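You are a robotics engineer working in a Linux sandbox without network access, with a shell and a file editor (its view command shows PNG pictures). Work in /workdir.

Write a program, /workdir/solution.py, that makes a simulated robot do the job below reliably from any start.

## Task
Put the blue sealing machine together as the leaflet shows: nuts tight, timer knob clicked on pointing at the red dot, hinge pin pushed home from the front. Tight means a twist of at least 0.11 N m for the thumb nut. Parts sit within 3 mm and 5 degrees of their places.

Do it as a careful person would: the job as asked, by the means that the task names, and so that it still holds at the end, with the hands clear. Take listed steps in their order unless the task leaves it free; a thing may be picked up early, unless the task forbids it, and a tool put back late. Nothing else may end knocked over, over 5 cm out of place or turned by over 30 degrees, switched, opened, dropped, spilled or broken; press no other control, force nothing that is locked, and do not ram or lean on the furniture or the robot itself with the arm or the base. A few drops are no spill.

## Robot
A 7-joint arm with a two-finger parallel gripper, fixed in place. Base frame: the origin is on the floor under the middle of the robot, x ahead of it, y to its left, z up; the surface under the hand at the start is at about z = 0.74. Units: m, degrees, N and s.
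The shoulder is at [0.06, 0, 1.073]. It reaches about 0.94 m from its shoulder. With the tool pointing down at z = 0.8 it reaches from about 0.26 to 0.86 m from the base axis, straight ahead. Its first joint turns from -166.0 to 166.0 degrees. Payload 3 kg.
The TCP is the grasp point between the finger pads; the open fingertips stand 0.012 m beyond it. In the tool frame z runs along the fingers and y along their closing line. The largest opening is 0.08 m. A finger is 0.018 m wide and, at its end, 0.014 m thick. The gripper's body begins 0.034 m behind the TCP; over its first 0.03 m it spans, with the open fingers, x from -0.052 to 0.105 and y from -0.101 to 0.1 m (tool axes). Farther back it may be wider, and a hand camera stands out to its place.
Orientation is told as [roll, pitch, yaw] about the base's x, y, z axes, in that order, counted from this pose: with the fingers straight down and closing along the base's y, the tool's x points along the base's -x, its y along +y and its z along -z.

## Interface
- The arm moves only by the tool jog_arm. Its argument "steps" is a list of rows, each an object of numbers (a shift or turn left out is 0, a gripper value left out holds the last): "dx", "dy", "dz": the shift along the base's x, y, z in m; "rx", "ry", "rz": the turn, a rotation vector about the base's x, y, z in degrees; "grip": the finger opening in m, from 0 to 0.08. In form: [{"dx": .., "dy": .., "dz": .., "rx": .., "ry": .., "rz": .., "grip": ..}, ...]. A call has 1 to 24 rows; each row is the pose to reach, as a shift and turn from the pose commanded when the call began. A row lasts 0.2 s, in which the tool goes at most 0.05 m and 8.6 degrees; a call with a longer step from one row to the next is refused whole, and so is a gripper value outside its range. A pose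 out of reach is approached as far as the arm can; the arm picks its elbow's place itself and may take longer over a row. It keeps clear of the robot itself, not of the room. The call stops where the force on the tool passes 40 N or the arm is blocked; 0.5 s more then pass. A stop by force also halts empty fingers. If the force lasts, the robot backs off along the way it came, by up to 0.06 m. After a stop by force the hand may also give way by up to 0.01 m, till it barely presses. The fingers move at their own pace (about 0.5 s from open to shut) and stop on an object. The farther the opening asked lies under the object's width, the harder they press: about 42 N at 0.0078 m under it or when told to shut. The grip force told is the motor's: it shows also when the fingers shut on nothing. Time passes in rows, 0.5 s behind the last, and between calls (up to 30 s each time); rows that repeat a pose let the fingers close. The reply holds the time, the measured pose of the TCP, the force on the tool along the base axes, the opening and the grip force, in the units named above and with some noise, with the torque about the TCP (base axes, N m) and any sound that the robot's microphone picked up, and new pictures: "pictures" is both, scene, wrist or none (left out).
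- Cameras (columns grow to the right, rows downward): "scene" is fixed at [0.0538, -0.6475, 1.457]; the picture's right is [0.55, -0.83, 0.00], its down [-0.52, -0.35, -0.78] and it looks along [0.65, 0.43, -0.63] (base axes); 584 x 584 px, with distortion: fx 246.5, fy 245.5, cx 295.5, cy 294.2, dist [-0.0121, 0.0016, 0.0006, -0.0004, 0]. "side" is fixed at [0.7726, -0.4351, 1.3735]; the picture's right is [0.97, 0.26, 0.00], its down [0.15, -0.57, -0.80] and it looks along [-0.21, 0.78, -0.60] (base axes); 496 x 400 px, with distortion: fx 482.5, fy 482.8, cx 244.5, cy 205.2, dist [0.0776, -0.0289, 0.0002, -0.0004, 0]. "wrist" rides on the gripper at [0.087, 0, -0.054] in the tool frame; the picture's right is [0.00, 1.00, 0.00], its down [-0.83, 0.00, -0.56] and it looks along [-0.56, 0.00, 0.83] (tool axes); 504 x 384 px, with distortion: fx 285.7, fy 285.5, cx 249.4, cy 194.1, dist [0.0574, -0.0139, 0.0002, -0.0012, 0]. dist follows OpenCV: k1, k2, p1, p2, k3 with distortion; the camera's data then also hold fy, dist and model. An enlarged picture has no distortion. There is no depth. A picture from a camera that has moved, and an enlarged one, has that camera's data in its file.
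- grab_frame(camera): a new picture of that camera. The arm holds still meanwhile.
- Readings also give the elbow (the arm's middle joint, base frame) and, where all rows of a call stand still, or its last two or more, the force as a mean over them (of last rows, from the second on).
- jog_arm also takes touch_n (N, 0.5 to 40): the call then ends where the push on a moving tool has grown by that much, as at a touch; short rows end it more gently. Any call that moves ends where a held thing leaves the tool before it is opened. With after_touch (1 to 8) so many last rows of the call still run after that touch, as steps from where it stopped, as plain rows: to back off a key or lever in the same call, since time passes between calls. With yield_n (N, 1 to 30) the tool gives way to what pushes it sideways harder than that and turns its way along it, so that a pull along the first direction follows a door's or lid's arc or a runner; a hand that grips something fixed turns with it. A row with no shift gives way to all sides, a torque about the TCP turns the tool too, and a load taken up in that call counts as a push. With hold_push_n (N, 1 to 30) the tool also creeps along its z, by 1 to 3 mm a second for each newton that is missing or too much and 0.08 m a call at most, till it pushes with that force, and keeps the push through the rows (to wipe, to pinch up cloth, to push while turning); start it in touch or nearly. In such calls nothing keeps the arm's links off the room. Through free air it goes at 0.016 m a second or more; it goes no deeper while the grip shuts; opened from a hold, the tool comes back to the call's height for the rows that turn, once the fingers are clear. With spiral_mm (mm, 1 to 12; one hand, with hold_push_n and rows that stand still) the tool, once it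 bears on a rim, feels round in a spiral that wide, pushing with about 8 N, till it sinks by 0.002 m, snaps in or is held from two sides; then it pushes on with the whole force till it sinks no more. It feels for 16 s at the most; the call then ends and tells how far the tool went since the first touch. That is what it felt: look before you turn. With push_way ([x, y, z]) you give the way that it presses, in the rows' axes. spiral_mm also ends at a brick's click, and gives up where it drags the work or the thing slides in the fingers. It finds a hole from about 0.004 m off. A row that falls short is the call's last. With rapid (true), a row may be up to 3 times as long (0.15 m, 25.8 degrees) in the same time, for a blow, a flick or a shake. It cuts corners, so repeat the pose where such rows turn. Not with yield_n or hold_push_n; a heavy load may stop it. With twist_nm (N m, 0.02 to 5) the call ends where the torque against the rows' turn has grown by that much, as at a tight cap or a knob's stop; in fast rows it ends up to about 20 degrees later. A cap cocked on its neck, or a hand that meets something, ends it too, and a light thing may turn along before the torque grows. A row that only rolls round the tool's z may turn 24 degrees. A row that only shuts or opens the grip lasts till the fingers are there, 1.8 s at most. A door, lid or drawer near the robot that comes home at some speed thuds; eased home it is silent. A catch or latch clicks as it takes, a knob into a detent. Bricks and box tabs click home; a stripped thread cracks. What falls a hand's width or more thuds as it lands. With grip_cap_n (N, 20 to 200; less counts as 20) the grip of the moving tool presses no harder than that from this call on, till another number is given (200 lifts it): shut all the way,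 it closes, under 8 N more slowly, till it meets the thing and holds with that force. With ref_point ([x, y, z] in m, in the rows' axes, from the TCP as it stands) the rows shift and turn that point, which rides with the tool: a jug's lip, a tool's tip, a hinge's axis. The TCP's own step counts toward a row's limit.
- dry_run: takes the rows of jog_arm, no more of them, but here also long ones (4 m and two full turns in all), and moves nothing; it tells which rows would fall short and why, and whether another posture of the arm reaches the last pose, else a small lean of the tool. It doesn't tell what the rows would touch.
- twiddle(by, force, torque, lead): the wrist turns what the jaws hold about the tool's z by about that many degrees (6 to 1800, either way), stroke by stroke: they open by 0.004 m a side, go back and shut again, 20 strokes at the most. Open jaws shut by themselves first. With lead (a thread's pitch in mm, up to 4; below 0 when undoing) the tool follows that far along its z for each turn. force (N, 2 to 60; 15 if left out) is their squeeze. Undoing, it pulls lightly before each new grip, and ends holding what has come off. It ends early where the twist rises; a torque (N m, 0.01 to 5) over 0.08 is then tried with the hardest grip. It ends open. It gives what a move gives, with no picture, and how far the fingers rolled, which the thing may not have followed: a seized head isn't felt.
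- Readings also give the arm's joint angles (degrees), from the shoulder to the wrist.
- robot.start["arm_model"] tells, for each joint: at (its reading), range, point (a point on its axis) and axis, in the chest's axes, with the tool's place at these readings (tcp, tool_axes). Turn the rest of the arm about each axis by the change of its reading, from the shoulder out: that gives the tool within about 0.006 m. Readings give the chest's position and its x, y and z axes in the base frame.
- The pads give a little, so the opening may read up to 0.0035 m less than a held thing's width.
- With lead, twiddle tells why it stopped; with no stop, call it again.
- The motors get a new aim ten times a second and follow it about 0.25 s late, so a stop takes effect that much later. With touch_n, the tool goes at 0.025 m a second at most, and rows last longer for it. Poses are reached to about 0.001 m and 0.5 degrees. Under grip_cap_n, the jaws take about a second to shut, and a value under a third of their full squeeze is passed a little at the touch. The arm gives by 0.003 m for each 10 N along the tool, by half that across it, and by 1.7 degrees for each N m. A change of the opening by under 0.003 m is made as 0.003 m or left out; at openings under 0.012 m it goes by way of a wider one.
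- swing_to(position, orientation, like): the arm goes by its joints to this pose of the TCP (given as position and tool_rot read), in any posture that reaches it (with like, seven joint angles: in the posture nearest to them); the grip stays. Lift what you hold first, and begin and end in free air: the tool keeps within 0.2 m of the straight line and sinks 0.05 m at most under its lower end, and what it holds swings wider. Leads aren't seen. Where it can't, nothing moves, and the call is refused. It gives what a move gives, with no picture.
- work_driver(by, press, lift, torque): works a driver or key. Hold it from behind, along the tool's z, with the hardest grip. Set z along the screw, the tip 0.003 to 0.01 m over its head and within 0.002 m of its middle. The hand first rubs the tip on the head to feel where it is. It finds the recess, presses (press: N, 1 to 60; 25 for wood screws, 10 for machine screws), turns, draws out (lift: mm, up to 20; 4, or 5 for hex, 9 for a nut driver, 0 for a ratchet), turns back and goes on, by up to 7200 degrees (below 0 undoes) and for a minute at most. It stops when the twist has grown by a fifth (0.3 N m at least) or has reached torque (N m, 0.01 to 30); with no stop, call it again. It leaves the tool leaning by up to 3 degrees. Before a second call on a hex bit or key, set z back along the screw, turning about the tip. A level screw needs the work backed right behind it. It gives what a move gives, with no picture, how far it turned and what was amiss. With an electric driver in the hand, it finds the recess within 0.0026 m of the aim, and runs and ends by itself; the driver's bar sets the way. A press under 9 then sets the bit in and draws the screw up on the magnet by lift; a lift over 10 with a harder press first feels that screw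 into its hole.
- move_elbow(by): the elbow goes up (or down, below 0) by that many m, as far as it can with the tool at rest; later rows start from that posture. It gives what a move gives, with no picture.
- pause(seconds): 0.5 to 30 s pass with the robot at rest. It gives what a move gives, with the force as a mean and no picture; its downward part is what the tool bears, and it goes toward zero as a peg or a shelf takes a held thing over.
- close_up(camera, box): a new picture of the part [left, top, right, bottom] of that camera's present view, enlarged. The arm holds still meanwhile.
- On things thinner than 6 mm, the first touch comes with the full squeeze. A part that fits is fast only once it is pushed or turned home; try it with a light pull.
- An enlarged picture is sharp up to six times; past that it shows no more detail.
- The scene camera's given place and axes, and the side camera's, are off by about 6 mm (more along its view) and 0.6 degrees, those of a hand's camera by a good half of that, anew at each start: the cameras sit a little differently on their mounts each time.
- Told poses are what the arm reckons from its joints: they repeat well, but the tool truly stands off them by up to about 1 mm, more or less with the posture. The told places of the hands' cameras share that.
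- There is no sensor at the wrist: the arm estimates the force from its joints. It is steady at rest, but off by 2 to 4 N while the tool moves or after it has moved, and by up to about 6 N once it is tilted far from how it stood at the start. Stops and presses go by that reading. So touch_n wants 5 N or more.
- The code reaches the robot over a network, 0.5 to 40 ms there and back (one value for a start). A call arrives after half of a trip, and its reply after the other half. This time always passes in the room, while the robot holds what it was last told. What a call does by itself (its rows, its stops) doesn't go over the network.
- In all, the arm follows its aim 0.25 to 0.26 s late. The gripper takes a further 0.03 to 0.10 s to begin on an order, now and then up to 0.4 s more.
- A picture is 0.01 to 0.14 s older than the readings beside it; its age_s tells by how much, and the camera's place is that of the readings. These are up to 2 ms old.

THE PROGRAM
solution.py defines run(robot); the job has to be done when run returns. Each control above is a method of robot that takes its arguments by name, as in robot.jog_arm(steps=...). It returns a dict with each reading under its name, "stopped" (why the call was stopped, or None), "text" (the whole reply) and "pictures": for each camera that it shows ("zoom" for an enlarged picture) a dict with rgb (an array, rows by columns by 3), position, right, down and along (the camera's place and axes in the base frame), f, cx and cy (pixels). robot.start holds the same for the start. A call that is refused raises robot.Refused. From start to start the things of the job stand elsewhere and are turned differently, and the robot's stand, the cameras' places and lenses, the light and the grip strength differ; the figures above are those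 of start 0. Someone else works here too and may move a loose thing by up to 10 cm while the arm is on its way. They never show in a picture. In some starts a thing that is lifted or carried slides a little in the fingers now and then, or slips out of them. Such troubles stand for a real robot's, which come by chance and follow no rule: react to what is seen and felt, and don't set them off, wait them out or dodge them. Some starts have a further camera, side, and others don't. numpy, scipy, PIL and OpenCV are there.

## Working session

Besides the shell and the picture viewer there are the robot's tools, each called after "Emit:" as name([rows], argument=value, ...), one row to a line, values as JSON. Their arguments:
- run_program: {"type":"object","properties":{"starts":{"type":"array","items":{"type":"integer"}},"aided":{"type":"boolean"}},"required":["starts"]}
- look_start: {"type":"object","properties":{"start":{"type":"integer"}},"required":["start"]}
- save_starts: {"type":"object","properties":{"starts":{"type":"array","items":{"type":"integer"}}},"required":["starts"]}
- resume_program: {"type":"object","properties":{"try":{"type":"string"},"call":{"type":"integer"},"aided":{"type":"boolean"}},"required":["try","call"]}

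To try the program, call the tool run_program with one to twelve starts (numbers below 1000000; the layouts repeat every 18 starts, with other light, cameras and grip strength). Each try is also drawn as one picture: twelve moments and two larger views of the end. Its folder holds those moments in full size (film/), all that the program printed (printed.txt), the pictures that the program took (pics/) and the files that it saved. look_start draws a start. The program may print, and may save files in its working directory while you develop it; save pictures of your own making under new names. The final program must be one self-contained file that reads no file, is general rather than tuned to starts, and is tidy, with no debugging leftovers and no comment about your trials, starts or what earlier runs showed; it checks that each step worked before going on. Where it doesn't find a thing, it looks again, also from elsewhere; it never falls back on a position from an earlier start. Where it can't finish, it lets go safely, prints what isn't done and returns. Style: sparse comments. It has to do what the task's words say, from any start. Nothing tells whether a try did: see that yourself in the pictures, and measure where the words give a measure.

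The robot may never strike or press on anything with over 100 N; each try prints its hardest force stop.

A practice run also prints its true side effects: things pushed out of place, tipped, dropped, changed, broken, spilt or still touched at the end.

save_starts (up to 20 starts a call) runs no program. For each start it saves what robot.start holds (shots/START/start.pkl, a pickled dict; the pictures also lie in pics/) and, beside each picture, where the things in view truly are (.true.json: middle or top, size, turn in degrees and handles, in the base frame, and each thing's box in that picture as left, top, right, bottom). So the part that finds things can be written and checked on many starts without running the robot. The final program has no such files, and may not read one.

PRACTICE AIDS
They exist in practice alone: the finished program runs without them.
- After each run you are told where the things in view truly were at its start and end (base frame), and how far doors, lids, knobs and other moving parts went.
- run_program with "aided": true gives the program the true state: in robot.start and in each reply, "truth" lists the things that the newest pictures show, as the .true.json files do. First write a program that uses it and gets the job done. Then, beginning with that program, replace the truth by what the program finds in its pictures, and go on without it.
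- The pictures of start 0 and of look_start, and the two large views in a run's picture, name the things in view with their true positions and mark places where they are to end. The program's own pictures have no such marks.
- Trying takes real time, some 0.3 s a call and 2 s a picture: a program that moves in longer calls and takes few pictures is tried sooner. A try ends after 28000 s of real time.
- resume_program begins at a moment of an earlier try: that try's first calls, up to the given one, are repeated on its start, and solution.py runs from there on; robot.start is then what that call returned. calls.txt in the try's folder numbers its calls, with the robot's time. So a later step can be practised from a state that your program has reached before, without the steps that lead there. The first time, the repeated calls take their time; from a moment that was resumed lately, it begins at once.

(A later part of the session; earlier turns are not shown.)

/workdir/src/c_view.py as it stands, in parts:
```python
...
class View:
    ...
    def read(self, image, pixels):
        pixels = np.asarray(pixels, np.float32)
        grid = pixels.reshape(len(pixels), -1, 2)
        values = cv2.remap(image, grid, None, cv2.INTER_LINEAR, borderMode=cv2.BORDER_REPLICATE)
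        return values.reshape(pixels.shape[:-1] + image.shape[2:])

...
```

Emit:
run_program(starts=[27,22], aided=true)

```text
start 27: the program ran to its end; ended at 218 s after 61 calls; force stops 0; side effects: none; picture: runs/010_start27/film.png
truly, at the start (base frame, m): sealer base middle [0.698, 0.146, 0.788], turned -76.0 degrees; insulating bar middle [0.623, 0.508, 0.754], turned -16.0 degrees; heating wire middle [0.597, 0.421, 0.753], turned -16.0 degrees; wire cover middle [0.61, 0.464, 0.756], turned -16.0 degrees; clamp plate middle [0.635, 0.55, 0.753], turned -16.0 degrees; clamp plate middle [0.586, 0.382, 0.753], turned -16.0 degrees; pressing arm middle [0.538, 0.13, 0.755], turned -93.0 degrees; hinge pin middle [0.461, -0.023, 0.767], turned -109.0 degrees; thumb nut middle [0.595, -0.027, 0.747], turned 80.0 degrees; thumb nut middle [0.596, -0.089, 0.747], turned -95.0 degrees; thumb nut middle [0.802, 0.032, 0.747], turned 90.0 degrees; thumb nut middle [0.632, -0.085, 0.747], turned 83.0 degrees; timer knob middle [0.779, -0.129, 0.748], turned 132.0 degrees; tartlet insert middle [0.525, -0.266, 0.751], turned -91.0 degrees; short divider middle [0.6, -0.266, 0.759], turned -90.0 degrees; pin block middle [0.461, -0.023, 0.761], turned -109.0 degrees
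truly, at the end (base frame, m): sealer base middle [0.697, 0.146, 0.788], turned -76.0 degrees; insulating bar middle [0.623, 0.508, 0.754], turned -16.0 degrees; heating wire middle [0.597, 0.421, 0.753], turned -16.0 degrees; wire cover middle [0.61, 0.464, 0.756], turned -16.0 degrees; clamp plate middle [0.635, 0.55, 0.753], turned -16.0 degrees; clamp plate middle [0.586, 0.382, 0.753], turned -16.0 degrees; pressing arm middle [0.538, 0.13, 0.755], turned -93.0 degrees; hinge pin middle [0.461, -0.023, 0.767], turned -109.0 degrees; thumb nut middle [0.69, 0.067, 0.81], turned 95.0 degrees; thumb nut middle [0.596, -0.089, 0.747], turned -95.0 degrees; thumb nut middle [0.802, 0.032, 0.747], turned 90.0 degrees; thumb nut middle [0.632, -0.085, 0.747], turned 83.0 degrees; timer knob middle [0.779, -0.129, 0.748], turned 132.0 degrees; sealer leaflet middle [0.923, 0.169, 0.873], turned -90.0 degrees; pin block middle [0.461, -0.023, 0.761], turned -109.0 degrees; long divider middle [0.68, -0.266, 0.759], turned -90.0 degrees

start 22: the program ran to its end; ended at 69 s after 42 calls; force stops 0; side effects: none; picture: runs/010_start22/film.png
truly, at the start (base frame, m): sealer base middle [0.709, 0.1, 0.788], turned -91.0 degrees; insulating bar middle [0.667, 0.455, 0.754], turned 16.0 degrees; heating wire middle [0.691, 0.368, 0.753], turned 16.0 degrees; wire cover middle [0.679, 0.411, 0.756], turned 16.0 degrees; clamp plate middle [0.655, 0.497, 0.753], turned 16.0 degrees; clamp plate middle [0.702, 0.328, 0.753], turned 16.0 degrees; pressing arm middle [0.513, 0.088, 0.755], turned -131.0 degrees; hinge pin middle [0.593, -0.178, 0.767], turned -69.0 degrees; thumb nut middle [0.628, -0.109, 0.747], turned 96.0 degrees; thumb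 nut middle [0.575, -0.119, 0.747], turned 93.0 degrees; thumb nut middle [0.866, -0.073, 0.747], turned 100.0 degrees; thumb nut middle [0.756, -0.139, 0.747], turned 92.0 degrees; timer knob middle [0.908, -0.072, 0.748], turned -72.0 degrees; pin block middle [0.594, -0.179, 0.761], turned -69.0 degrees
truly, at the end (base frame, m): sealer base middle [0.709, 0.1, 0.788], turned -91.0 degrees; insulating bar middle [0.667, 0.455, 0.754], turned 16.0 degrees; heating wire middle [0.691, 0.368, 0.753], turned 16.0 degrees; wire cover middle [0.679, 0.411, 0.756], turned 16.0 degrees; clamp plate middle [0.655, 0.497, 0.753], turned 16.0 degrees; clamp plate middle [0.702, 0.328, 0.753], turned 16.0 degrees; pressing arm middle [0.513, 0.088, 0.755], turned -131.0 degrees; hinge pin middle [0.593, -0.178, 0.767], turned -69.0 degrees; thumb nut middle [0.628, -0.109, 0.747], turned 96.0 degrees; thumb nut middle [0.585, -0.116, 0.748], turned 156.0 degrees; thumb nut middle [0.866, -0.073, 0.747], turned 100.0 degrees; thumb nut middle [0.756, -0.139, 0.747], turned 92.0 degrees; timer knob middle [0.908, -0.072, 0.748], turned -72.0 degrees; pin block middle [0.594, -0.179, 0.761], turned -69.0 degrees; tartlet insert middle [0.575, -0.316, 0.751], turned -91.0 degrees; short divider middle [0.65, -0.316, 0.759], turned -90.0 degrees
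n.py", line 1034, in run
    try: _run(_Robot(robot))
         ~~~~^^^^^^^^^^^^^^^
  File "solution.py", line 981, in run
    b.travel(target(60)); v1 = a.look(); z1 = a.zoom(v1, apply(B.pose @ seat, [0, 0, 8]), 50); refit([v1, z1])
    ~~~~~~~~^^^^^^^^^^^^
  File "solution.py", line 868, in travel
    arm.move(up, *way or [T], speed=170, grip=grip, dwell=1)
    ~~~~~~~~^^^^^^^^^^^^^^^^^^^^^^^^^^^^^^^^^^^^^^^^^^^^^^^^
  File "solution.py", line 755, in move
    raise Trouble(stopped)
<run_path>.Trouble: stopped in row 4: the held thing left the tool; the commanded pose is now the measured one
```

```bash
cd /workdir && cat runs/010_start{27,22}/log.txt | cut -c1-190; grep twiddle runs/010_start27/replies.txt | cut -c1-900
```

```text
[22 t36] calib [-3.28 -2.33 -1.03  0.03 -0.27  0.16] [ 0.56 -0.05 -0.29] 0.87 [0.92, 0.81, 0.91, 0.88, 0.75, 0.83, 0.78] <703.7 126.0 799.3|r0.0 p-0.0 y-76.3>
[22 t36]    survey leaflet <830.6 168.9 744.4|r0.0 p-0.1 y-90.3> moved <5.9 1.7 0.8|r-0.0 p0.0 y-0.3> 0.95
[26 t52]    refit base <703.4 125.9 799.6|r0.0 p-0.0 y-76.3> moved <0.0 -0.3 0.2|r0.0 p0.0 y-0.0> 0.87
[27 t54] tip 15 14.56 [ 1.4 -0.8  0.2]
[28 t55] tip 13.50 13.76 [ 0.8 -1.1 -0.1]
[29 t56] tip 12.50 12.66 [ 1.  -1.8  0.6]
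[30 t57] tip 11.50 11.66 [ 1.4 -1.3  1.3]
[31 t58] tip 10.50 10.66 [ 0.8 -1.2  1.5]
[32 t59] tip 9.50 10.56 [ 0.5 -1.2  3.9]
[33 t60] tip 8 10.56 [-1.3 -1.6  8.1]
[39 t64]    run nut <596.0 -27.9 741.6|r0.0 p-0.0 y0.0> moved <-0.5 -0.3 0.8|r0.0 p-0.0 y0.0> 0.93
[41 t67] held <-0.1 0.2 -18.5|r-0.1 p0.1 y3.1> 17.00
[44 t69]    refit base <703.3 125.8 799.3|r0.0 p0.0 y-76.2> moved <0.1 -0.1 -0.2|r0.0 p0.0 y0.1> 0.88
[47 t71]    refit base <703.2 125.8 799.6|r0.1 p0.0 y-76.2> moved <0.0 -0.1 0.3|r0.0 p0.0 y-0.0> 0.84
[47 t71]    run nut <691.3 65.6 820.2|r-0.2 p-0.1 y15.7> moved <-0.3 -0.3 0.2|r-0.1 p-0.1 y-0.0> 0.81
[47 t71] inhand <-0.3 -0.1 -18.3|r-0.1 p0.1 y3.0>
[48 t72] err <-0.3 -0.2 0.0|r-0.2 p-0.0 y-0.2>
[49 t74] touch True <0.1 -0.0 9.3|r-0.1 p0.1 y92.5> [ 0.7 -0.4  3. ]
[52 t99] tw <-0.1 0.5 8.3|r-0.0 p-0.1 y91.9> None
[54 t99]    run nut <691.1 66.2 808.2|r-0.0 p-0.2 y15.7> moved <-1.0 -0.1 0.3|r-0.0 p0.0 y-0.0> 0.88
[54 t99] nut at <0.0 -0.4 8.7|r-0.1 p-0.1 y91.9>
[55 t166] tw <0.1 -0.0 7.7|r0.8 p0.6 y-48.1> None
[57 t166]    run nut <691.5 67.3 805.1|r0.6 p0.5 y-124.3> moved <-0.8 -0.7 -2.1|r-0.3 p-0.2 y-0.0> 0.88
[57 t166] nut at <-1.0 0.2 5.6|r0.5 p0.4 y-48.1>
[58 t217] tw <-1.0 -0.1 7.8|r-1.0 p-0.1 y149.8> the twist at the wrist rose to the torque asked for
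[60 t217]    run nut <691.0 65.6 803.9|r-0.6 p-0.1 y73.6> moved <-1.6 -0.2 -3.5|r0.4 p0.0 y0.0> 0.89
[60 t217] nut at <0.5 -0.7 4.3|r-0.6 p-0.1 y149.8>
[61 t218] end 223.83 17.38
[22 t36] calib [-5.51 -0.28 -4.34 -0.    0.16 -0.16] [ 0.41  0.16 -0.4 ] 0.86 [0.86, 0.58, 0.85, 0.9, 0.73, 0.82, 0.82] <709.4 78.9 799.2|r-0.0 p-0.1 y-90.6>
[22 t36]    survey leaflet <834.7 208.9 742.1|r-0.1 p0.3 y-84.4> moved <4.9 -3.5 1.0|r-0.0 p0.0 y0.5> 0.98
[26 t52]    refit base <709.0 79.1 799.2|r-0.0 p-0.1 y-90.6> moved <-0.2 -0.3 0.0|r-0.0 p-0.0 y-0.0> 0.82
[27 t54] tip 15 15.38 [0.8 1.  0.4]
[28 t55] tip 13.50 13.38 [1.5 0.5 0.8]
[29 t56] tip 12.50 12.48 [0.8 0.7 0.3]
[30 t58] tip 11.50 11.28 [0.3 0.4 0.4]
[31 t59] tip 10.50 10.78 [ 0.1 -0.4  1.2]
[32 t60] tip 9.50 10.78 [-0.1 -0.6  3.2]
[33 t61] tip 8 10.78 [-1.1 -0.7  5.2]
[39 t65]    run nut <574.9 -120.0 741.2|r-0.0 p-0.0 y-0.0> moved <0.0 -0.1 -0.3|r-0.0 p-0.0 y-0.0> 0.96
[41 t68] held <0.1 0.3 -19.2|r0.1 p-0.0 y13.4> 16.10
[42 t69] Traceback (most recent call last):
  File "solution.py", line 1034, in run
    try: _run(_Robot(robot))
         ~~~~^^^^^^^^^^^^^^^
  File "solution.py", line 981, in run
    b.travel(target(60)); v1 = a.look(); z1 = a.zoom(v1, apply(B.pose @ seat, [0, 0, 8]), 50); refit([v1, z1])
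    ~~~~~~~~^^^^^^^^^^^^
  File "solution.py", line 868, in travel
    arm.move(up, *way or [T], speed=170, grip=grip, dwell=1)
    ~~~~~~~~^^^^^^^^^^^^^^^^^^^^^^^^^^^^^^^^^^^^^^^^^^^^^^^^
  File "solution.py", line 755, in move
    raise Trouble(stopped)
<run_path>.Trouble: stopped in row 4: the held thing left the tool; the commanded pose is now the measured one

[42 t69] end 68.41 17.13
52 twiddle {'by': 360, 'force': 15, 'torque': 0.18, 'lead': 0.8} 0 t: 99.4 | position: [0.6902, 0.0672, 0.8265] | tool_rot: [0.1, -0.3, 12.6] | wrist_force: [-0.4, 0.4, 0.2] | mean force: [-0.32, 0.46, 0.24] | torque: [-0.1, -0.06, 0.13] | grip_width: 0.028 | finger_force: 0.1 | joint angles: [10.9, 34.3, -5.0, 108.4, 4.9, 37.2, -9.8] | fingers rolled: 360.0 | strokes: 4
55 twiddle {'by': 1800, 'force': 15, 'torque': 0.18, 'lead': 0.8} 0 t: 166.4 | position: [0.69, 0.0677, 0.8259] | tool_rot: [0.9, 0.6, -127.4] | wrist_force: [-0.8, -1.2, 1.0] | mean force: [-0.81, -1.16, 0.94] | torque: [-0.01, -0.1, 0.09] | grip_width: 0.028 | finger_force: 0.0 | joint angles: [29.8, 37.2, -24.6, 108.2, 23.5, 38.5, 118.7] | fingers rolled: 1220.0 | strokes: 8
58 twiddle {'by': 1800, 'force': 15, 'torque': 0.18, 'lead': 0.8} 0 t: 216.8 | position: [0.6896, 0.0677, 0.826] | tool_rot: [-0.9, -0.3, 70.5] | wrist_force: [0.2, -1.9, 1.6] | mean force: [0.15, -1.99, 1.64] | torque: [0.04, 0.15, 0.15] | grip_width: 0.026 | finger_force: 0.1 | joint angles: [-7.1, 35.0, 13.7, 108.8, -13.2, 36.8, -55.7] | fingers rolled: 576.0 | strokes: 6 | stopped: the twist at the wrist rose to the torque asked for
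```

```bash
cd /workdir && ls runs/010_start27/film | tr '\n' ' '; tail -3 runs/010_start22/replies.txt | cut -c1-500; python - <<'E'
exec(open('/workdir/dev/lib.py').read())
a=cv2.imread('runs/010_start22/film.png'); print(a.shape)
b=[cv2.imread(f) for f in ('runs/010_start27/v0047_nut.jpg','runs/010_start27/v0060_nut.jpg')]
a=a[a.shape[0]*6//10:]; a=cv2.resize(a,None,fx=1008/a.shape[1],fy=1008/a.shape[1],interpolation=cv2.INTER_AREA)
cv2.imwrite('pics/m.png',np.vstack([a]+b))
E
```

```text
00_0s.png 01_7s.png 02_20s.png 03_25s.png 04_31s.png 05_36s.png 06_56s.png 07_63s.png 08_69s.png 09_99s.png 10_217s.png 11_218s.png 40 jog_arm {} 5 t: 66.8 | position: [0.5738, -0.1193, 0.7609] | tool_rot: [-0.1, 0.0, -13.4] | wrist_force: [1.4, 0.1, -0.2] | torque: [0.03, 0.15, 0.09] | grip_width: 0.03 | finger_force: 0.0 | joint angles: [3.5, 32.1, -14.0, 128.8, 20.6, 21.1, -14.3] | joints allow a turn about the tool's z of: [160.0, -250.0]
41 jog_arm {} 1 t: 67.7 | position: [0.5738, -0.1193, 0.7609] | tool_rot: [-0.1, 0.0, -13.4] | wrist_force: [1.6, 0.1, -0.3] | mean force: [1.58, 0.11, -0.23] | torque: [0.06, 0.15, 0.11] | grip_width: 0.0161 | finger_force: 29.1 | joint angles: [3.5, 32.1, -14.0, 128.8, 20.6, 21.1, -14.3] | joints allow a turn about the tool's z of: [160.0, -250.0]
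42 jog_arm {} 12 t: 68.9 | position: [0.5735, -0.1195, 0.8575] | tool_rot: [-0.1, 0.0, -13.4] | wrist_force: [-0.6, -0.2, -1.2] | torque: [-0.05, -0.01, 0.11] | grip_width: 0.0 | finger_force: 22.9 | joint angles: [8.7, 18.2, -20.9, 131.9, 12.1, 31.6, -8.2] | joints allow a turn about the tool's z of: [160.0, -250.0] | stopped in row 4: the held thing left the tool; the commanded pose is now the measured one
(1000, 1280, 3)
```

View /workdir/pics/m.png

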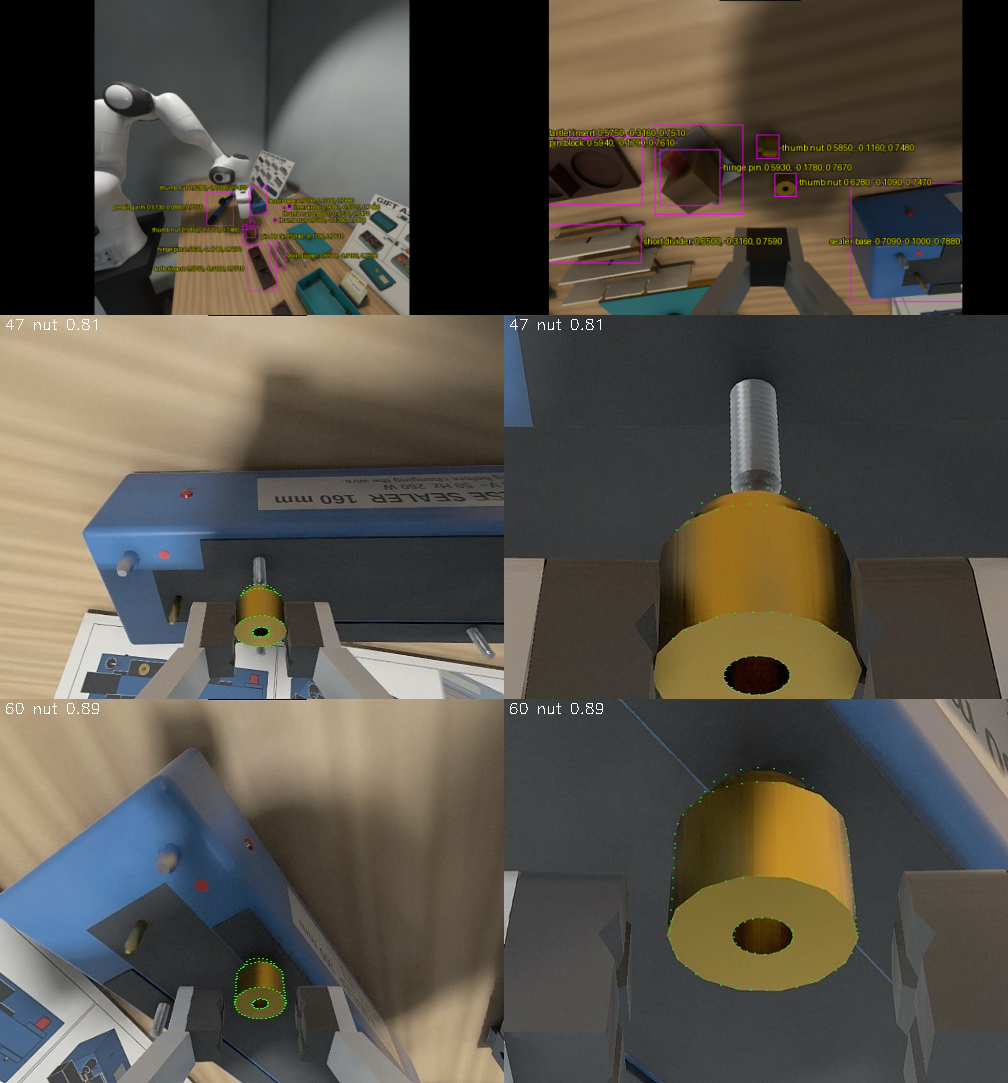

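```bash
cd /workdir && sed -n 48,53p runs/010_start27/calls.txt | cut -c1-150; cat > solution.py <<'E'
import numpy as np
def run(robot):
    f=open('log.txt','w')
    def show(tag,r):
        extra=[l for l in r['text'].split('\n') if l.split(':')[0] in('stopped','sound','heard','strokes','fingers rolled') or 'crack' in l or 'click' in l]
        print(tag,r['t'],np.round(np.array(r['position'])*1000,1),r['tool_rot'],r['wrist_force'],r['torque'][2],r['grip_width'],r['finger_force'],*[e[:90] for e in extra],file=f,flush=True); return r
    show('open',robot.jog_arm(steps=[{'grip':.026}]))
    show('down',robot.jog_arm(steps=[{'dz':-.003}]))
    for by in (90,170):
        r=show(f'tw{by}',robot.twiddle(by=by,force=15,torque=.18,lead=.8))
        back=12.6-r['tool_rot'][2]; n=int(abs(back)//22+1)
        show(' back',robot.jog_arm(steps=[{'rz':back*(k+1)/n} for k in range(n)]))
    robot.jog_arm(steps=[{'rz':20*(k+1)} for k in range(4)])
    hits=0
    for s in range(18):
        g=robot.jog_arm(steps=[{'grip':.0145}])
        r=show(f'own{s} {g["finger_force"]} {g["torque"][2]}',robot.jog_arm(steps=[{'rz':-16*(k+1)} for k in range(10)],twist_nm=.2))
        if r['stopped']:
            hits+=1
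            if hits>=2 and s>9: break
        robot.jog_arm(steps=[{'grip':.026}])
        back=92.6-r['tool_rot'][2]; n=int(abs(back)//22+1)
        robot.jog_arm(steps=[{'rz':back*(k+1)/n} for k in range(n)])
    show('open',robot.jog_arm(steps=[{'grip':.026}]))
    show('firm',robot.jog_arm(steps=[{'grip':0}]))
    for k in range(14): show('more',robot.jog_arm(steps=[{'rz':-3},{'rz':-6}]))
    show('open',robot.jog_arm(steps=[{'grip':.026}]))
E
```

```text
48 71.7 s jog_arm
49 73.9 s jog_arm
50 73.9 s grab_frame
51 73.9 s close_up
52 99.4 s twiddle
53 99.4 s grab_frame
```

Emit:
resume_program(try="010_start27", call=51, aided=true)

```text
start 27: the program ran to its end; ended at 234 s after 94 calls; force stops 0; side effects: none; picture: runs/011_start27/film.png
truly, at the start (base frame, m): sealer base middle [0.698, 0.146, 0.788], turned -76.0 degrees; insulating bar middle [0.623, 0.508, 0.754], turned -16.0 degrees; heating wire middle [0.597, 0.421, 0.753], turned -16.0 degrees; wire cover middle [0.61, 0.464, 0.756], turned -16.0 degrees; clamp plate middle [0.635, 0.55, 0.753], turned -16.0 degrees; clamp plate middle [0.586, 0.382, 0.753], turned -16.0 degrees; pressing arm middle [0.538, 0.13, 0.755], turned -93.0 degrees; hinge pin middle [0.461, -0.023, 0.767], turned -109.0 degrees; thumb nut middle [0.595, -0.027, 0.747], turned 80.0 degrees; thumb nut middle [0.596, -0.089, 0.747], turned -95.0 degrees; thumb nut middle [0.802, 0.032, 0.747], turned 90.0 degrees; thumb nut middle [0.632, -0.085, 0.747], turned 83.0 degrees; timer knob middle [0.779, -0.129, 0.748], turned 132.0 degrees; tartlet insert middle [0.525, -0.266, 0.751], turned -91.0 degrees; short divider middle [0.6, -0.266, 0.759], turned -90.0 degrees; pin block middle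 [0.461, -0.023, 0.761], turned -109.0 degrees
truly, at the end (base frame, m): sealer base middle [0.697, 0.146, 0.788], turned -76.0 degrees; insulating bar middle [0.623, 0.508, 0.754], turned -16.0 degrees; heating wire middle [0.597, 0.421, 0.753], turned -16.0 degrees; wire cover middle [0.61, 0.464, 0.756], turned -16.0 degrees; clamp plate middle [0.635, 0.55, 0.753], turned -16.0 degrees; clamp plate middle [0.586, 0.382, 0.753], turned -16.0 degrees; pressing arm middle [0.538, 0.13, 0.755], turned -93.0 degrees; hinge pin middle [0.461, -0.023, 0.767], turned -109.0 degrees; thumb nut middle [0.69, 0.068, 0.81], turned 95.0 degrees; thumb nut middle [0.596, -0.089, 0.747], turned -95.0 degrees; thumb nut middle [0.802, 0.032, 0.747], turned 90.0 degrees; thumb nut middle [0.632, -0.085, 0.747], turned 83.0 degrees; timer knob middle [0.779, -0.129, 0.748], turned 132.0 degrees; sealer leaflet middle [0.923, 0.169, 0.873], turned -90.0 degrees; pin block middle [0.461, -0.023, 0.761], turned -109.0 degrees; long divider middle [0.68, -0.266, 0.759], turned -90.0 degrees
```

```bash
cd /workdir && cat runs/011*/log.txt
```

```text
open 74.8 [689.7  67.1 827.7] [0.0, -0.1, 13.2] [0.8, -0.9, 2.7] 0.11 0.026 0.1
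down 75.5 [689.7  67.1 824.6] [0.0, -0.1, 13.2] [1.0, -1.3, 2.8] 0.1 0.026 0.1
tw90 82.7 [691.   67.8 824.6] [-0.1, 0.0, -77.2] [-0.5, -0.7, -0.3] 0.08 0.028 0.0 fingers rolled: 90.0 strokes: 2
 back 84.2 [690.7  68.2 824.7] [-0.1, 0.1, 13.3] [-0.3, -1.4, 0.6] 0.12 0.028 0.0
tw170 99.6 [690.6  67.4 824.2] [-0.2, 0.3, -37.4] [-0.4, -0.2, 0.3] 0.22 0.028 0.1 fingers rolled: 170.0 strokes: 3
 back 100.7 [690.8  67.7 824.3] [-0.4, 0.4, 13.0] [0.4, -1.4, 1.6] 0.04 0.028 0.1
own0 7.2 0.09 105.8 [690.5  67.8 824.1] [0.0, 0.4, -67.8] [-0.8, 1.9, 1.1] 0.03 0.0165 5.1
own1 9.2 0.05 114.5 [690.5  67.4 824.2] [-0.1, 0.4, -66.9] [1.4, 0.1, 1.4] 0.03 0.0175 9.0
own2 6.2 0.07 122.1 [690.3  68.  824.1] [0.0, 0.1, -67.6] [0.6, 2.9, 1.5] -0.11 0.0165 5.0
own3 8.9 0.1 128.7 [690.2  67.9 823.7] [0.0, 0.3, -67.2] [-1.4, 1.5, 2.7] 0.17 0.0175 8.6
own4 6.8 0.15 135.2 [690.5  67.8 823.4] [-0.1, 0.2, -67.6] [1.3, 0.6, 1.7] 0.17 0.0165 5.9
own5 8.5 0.11 142.4 [690.4  67.8 823.8] [-0.1, 0.4, -66.9] [0.2, 0.6, -0.5] 0.16 0.0175 8.8
own6 6.2 0.14 148.8 [690.3  68.1 823.6] [-0.2, 0.5, -68.3] [0.4, 2.8, 0.7] 0.0 0.0165 5.7
own7 8.7 0.21 155.3 [690.3  67.8 823.6] [-0.1, 0.2, -67.0] [-0.1, 0.6, 0.0] 0.16 0.0175 8.9
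own8 7.0 0.06 161.8 [690.3  67.7 823.6] [-0.2, 0.2, -67.5] [0.2, 1.0, 0.2] -0.06 0.0165 5.7
own9 8.7 0.06 169.2 [690.3  68.  824.2] [-0.3, 0.2, -67.0] [0.3, 1.1, 0.7] 0.22 0.0175 8.9
own10 6.8 0.05 176.0 [690.3  67.9 823.9] [-0.1, 0.3, -67.7] [-0.5, 3.1, 1.3] 0.02 0.0165 6.1
own11 9.4 0.17 182.4 [690.6  67.6 824. ] [0.0, 0.2, -67.1] [-0.7, -1.5, 2.8] 0.12 0.0175 9.0
own12 4.8 0.07 190.4 [690.7  67.3 824.4] [-0.1, 0.2, -67.3] [-1.6, -0.1, 0.6] 0.05 0.0175 8.1
own13 6.8 0.18 196.8 [690.7  67.1 824.3] [-0.3, 0.3, -67.6] [0.1, -2.1, 0.4] 0.19 0.0175 7.9
own14 6.3 0.27 203.6 [690.7  67.1 824.4] [-0.1, 0.4, -67.5] [2.1, 0.0, -0.2] 0.06 0.0173 8.3
own15 6.8 0.03 208.6 [690.2  67.2 823.9] [0.0, 0.2, 63.2] [0.3, 0.3, 0.7] 0.13 0.0175 10.3
own16 6.3 0.1 213.8 [690.3  67.3 824.1] [0.1, 0.5, -67.4] [-0.3, 0.7, 2.7] -0.04 0.0175 8.1
own17 6.3 -0.11 218.7 [689.6  67.  824.3] [0.0, 0.1, 74.5] [1.2, 0.0, 0.9] 0.17 0.017 7.4
open 219.7 [689.7  66.9 824.3] [0.0, 0.1, 74.2] [1.4, -1.0, 0.7] 0.12 0.0257 0.1
firm 220.6 [689.6  67.  824.3] [0.0, 0.1, 74.2] [1.0, -1.0, 0.7] 0.12 0.0163 22.3
more 221.5 [689.5  67.  824.3] [0.0, 0.1, 68.5] [1.0, -2.4, 0.2] 0.25 0.0163 21.7
more 222.4 [689.5  66.9 824.3] [0.0, 0.1, 62.6] [0.7, -1.3, -0.6] 0.16 0.0165 22.0
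more 223.3 [689.5  67.1 824.3] [0.0, 0.0, 56.4] [1.8, -2.3, 0.2] 0.4 0.017 22.2
more 224.2 [689.5  67.1 824.3] [0.1, -0.1, 50.5] [0.6, -3.1, 1.2] 0.21 0.017 22.1
more 225.1 [689.4  67.1 824.3] [0.0, -0.1, 44.4] [-0.9, -3.7, 0.7] 0.12 0.017 22.5
more 226.0 [689.4  67.1 824.3] [0.1, -0.1, 38.3] [-2.2, -3.4, 2.1] 0.14 0.0165 22.5
more 226.9 [689.4  66.8 824.2] [0.1, -0.1, 32.3] [-2.0, -2.6, 1.9] -0.02 0.016 21.8
more 227.8 [689.4  66.9 824.2] [0.1, 0.2, 26.5] [-1.2, -0.5, 2.4] 0.21 0.016 22.0
more 228.7 [689.4  67.  824.2] [0.1, 0.1, 20.6] [-0.4, 0.1, 1.4] 0.37 0.0163 22.3
more 229.6 [689.4  67.  824.2] [0.1, 0.1, 14.6] [-1.9, 1.1, 0.9] 0.27 0.0168 22.0
more 230.5 [689.2  67.  824.2] [0.2, 0.1, 8.4] [-2.0, 0.6, 0.5] 0.34 0.017 22.1
more 231.4 [689.2  67.  824.2] [0.3, 0.1, 2.5] [-0.8, 1.2, -0.8] 0.29 0.017 21.7
more 232.3 [689.3  67.1 824.2] [0.1, 0.1, -3.6] [-2.8, 1.1, 1.1] 0.15 0.0168 21.7
more 233.2 [689.6  67.1 824.2] [0.3, 0.1, -9.9] [-0.4, 1.0, 2.0] 0.07 0.0163 22.8
open 233.9 [690.   66.  824.3] [0.3, 0.1, -10.0] [-0.5, -1.5, 0.6] 0.13 0.0262 0.1
```

```bash
cd /workdir && grep -h '^4[1-9] ' runs/010_start27/replies.txt | cut -c1-330 | sed 's/joint angles.*//' ; python - <<'E'
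import re,glob,numpy as np
for f in glob.glob('runs/009*/replies.txt')+glob.glob('runs/010*/replies.txt'):
    t=np.array([eval(m) for m in re.findall(r'torque: (\[.*?\])',open(f).read())]); print(f,t[:,2].mean().round(2),np.diff(t[:,2]).std().round(3)/1.414)
E
```

```text
41 jog_arm {} 1 t: 66.8 | position: [0.5942, -0.0271, 0.7603] | tool_rot: [0.1, -0.1, -3.1] | wrist_force: [0.3, -0.6, 1.0] | mean force: [0.24, -0.42, 1.03] | torque: [-0.04, 0.1, 0.12] | grip_width: 0.017 | finger_force: 22.1 | 
42 jog_arm {} 10 t: 69.3 | position: [0.6903, 0.0676, 0.8787] | tool_rot: [-0.1, -0.1, 12.6] | wrist_force: [0.6, -0.6, 0.9] | torque: [0.0, -0.04, 0.12] | grip_width: 0.017 | finger_force: 21.7 | 
45 jog_arm {} 3 t: 70.6 | position: [0.6898, 0.0667, 0.8387] | tool_rot: [-0.1, -0.1, 12.6] | wrist_force: [-0.5, -0.9, 2.3] | torque: [0.1, -0.01, 0.2] | grip_width: 0.017 | finger_force: 22.7 | 
48 jog_arm {} 2 t: 71.7 | position: [0.6896, 0.0667, 0.8352] | tool_rot: [-0.1, -0.1, 12.6] | wrist_force: [-0.3, -0.9, 2.3] | torque: [0.18, -0.02, 0.14] | grip_width: 0.017 | finger_force: 21.7 | 
49 jog_arm {'touch_n': 6} 11 t: 73.9 | position: [0.6898, 0.0669, 0.8275] | tool_rot: [0.0, -0.1, 13.2] | wrist_force: [0.7, -0.4, 3.0] | torque: [-0.15, 0.18, 0.11] | grip_width: 0.017 | finger_force: 21.9 | 
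runs/009_start29/replies.txt -0.11 0.05728429985855729
runs/009_start28/replies.txt 0.02 0.10113154172560113
runs/010_start27/replies.txt 0.1 0.08062234794908063
runs/010_start22/replies.txt 0.12 0.06506364922206506
```

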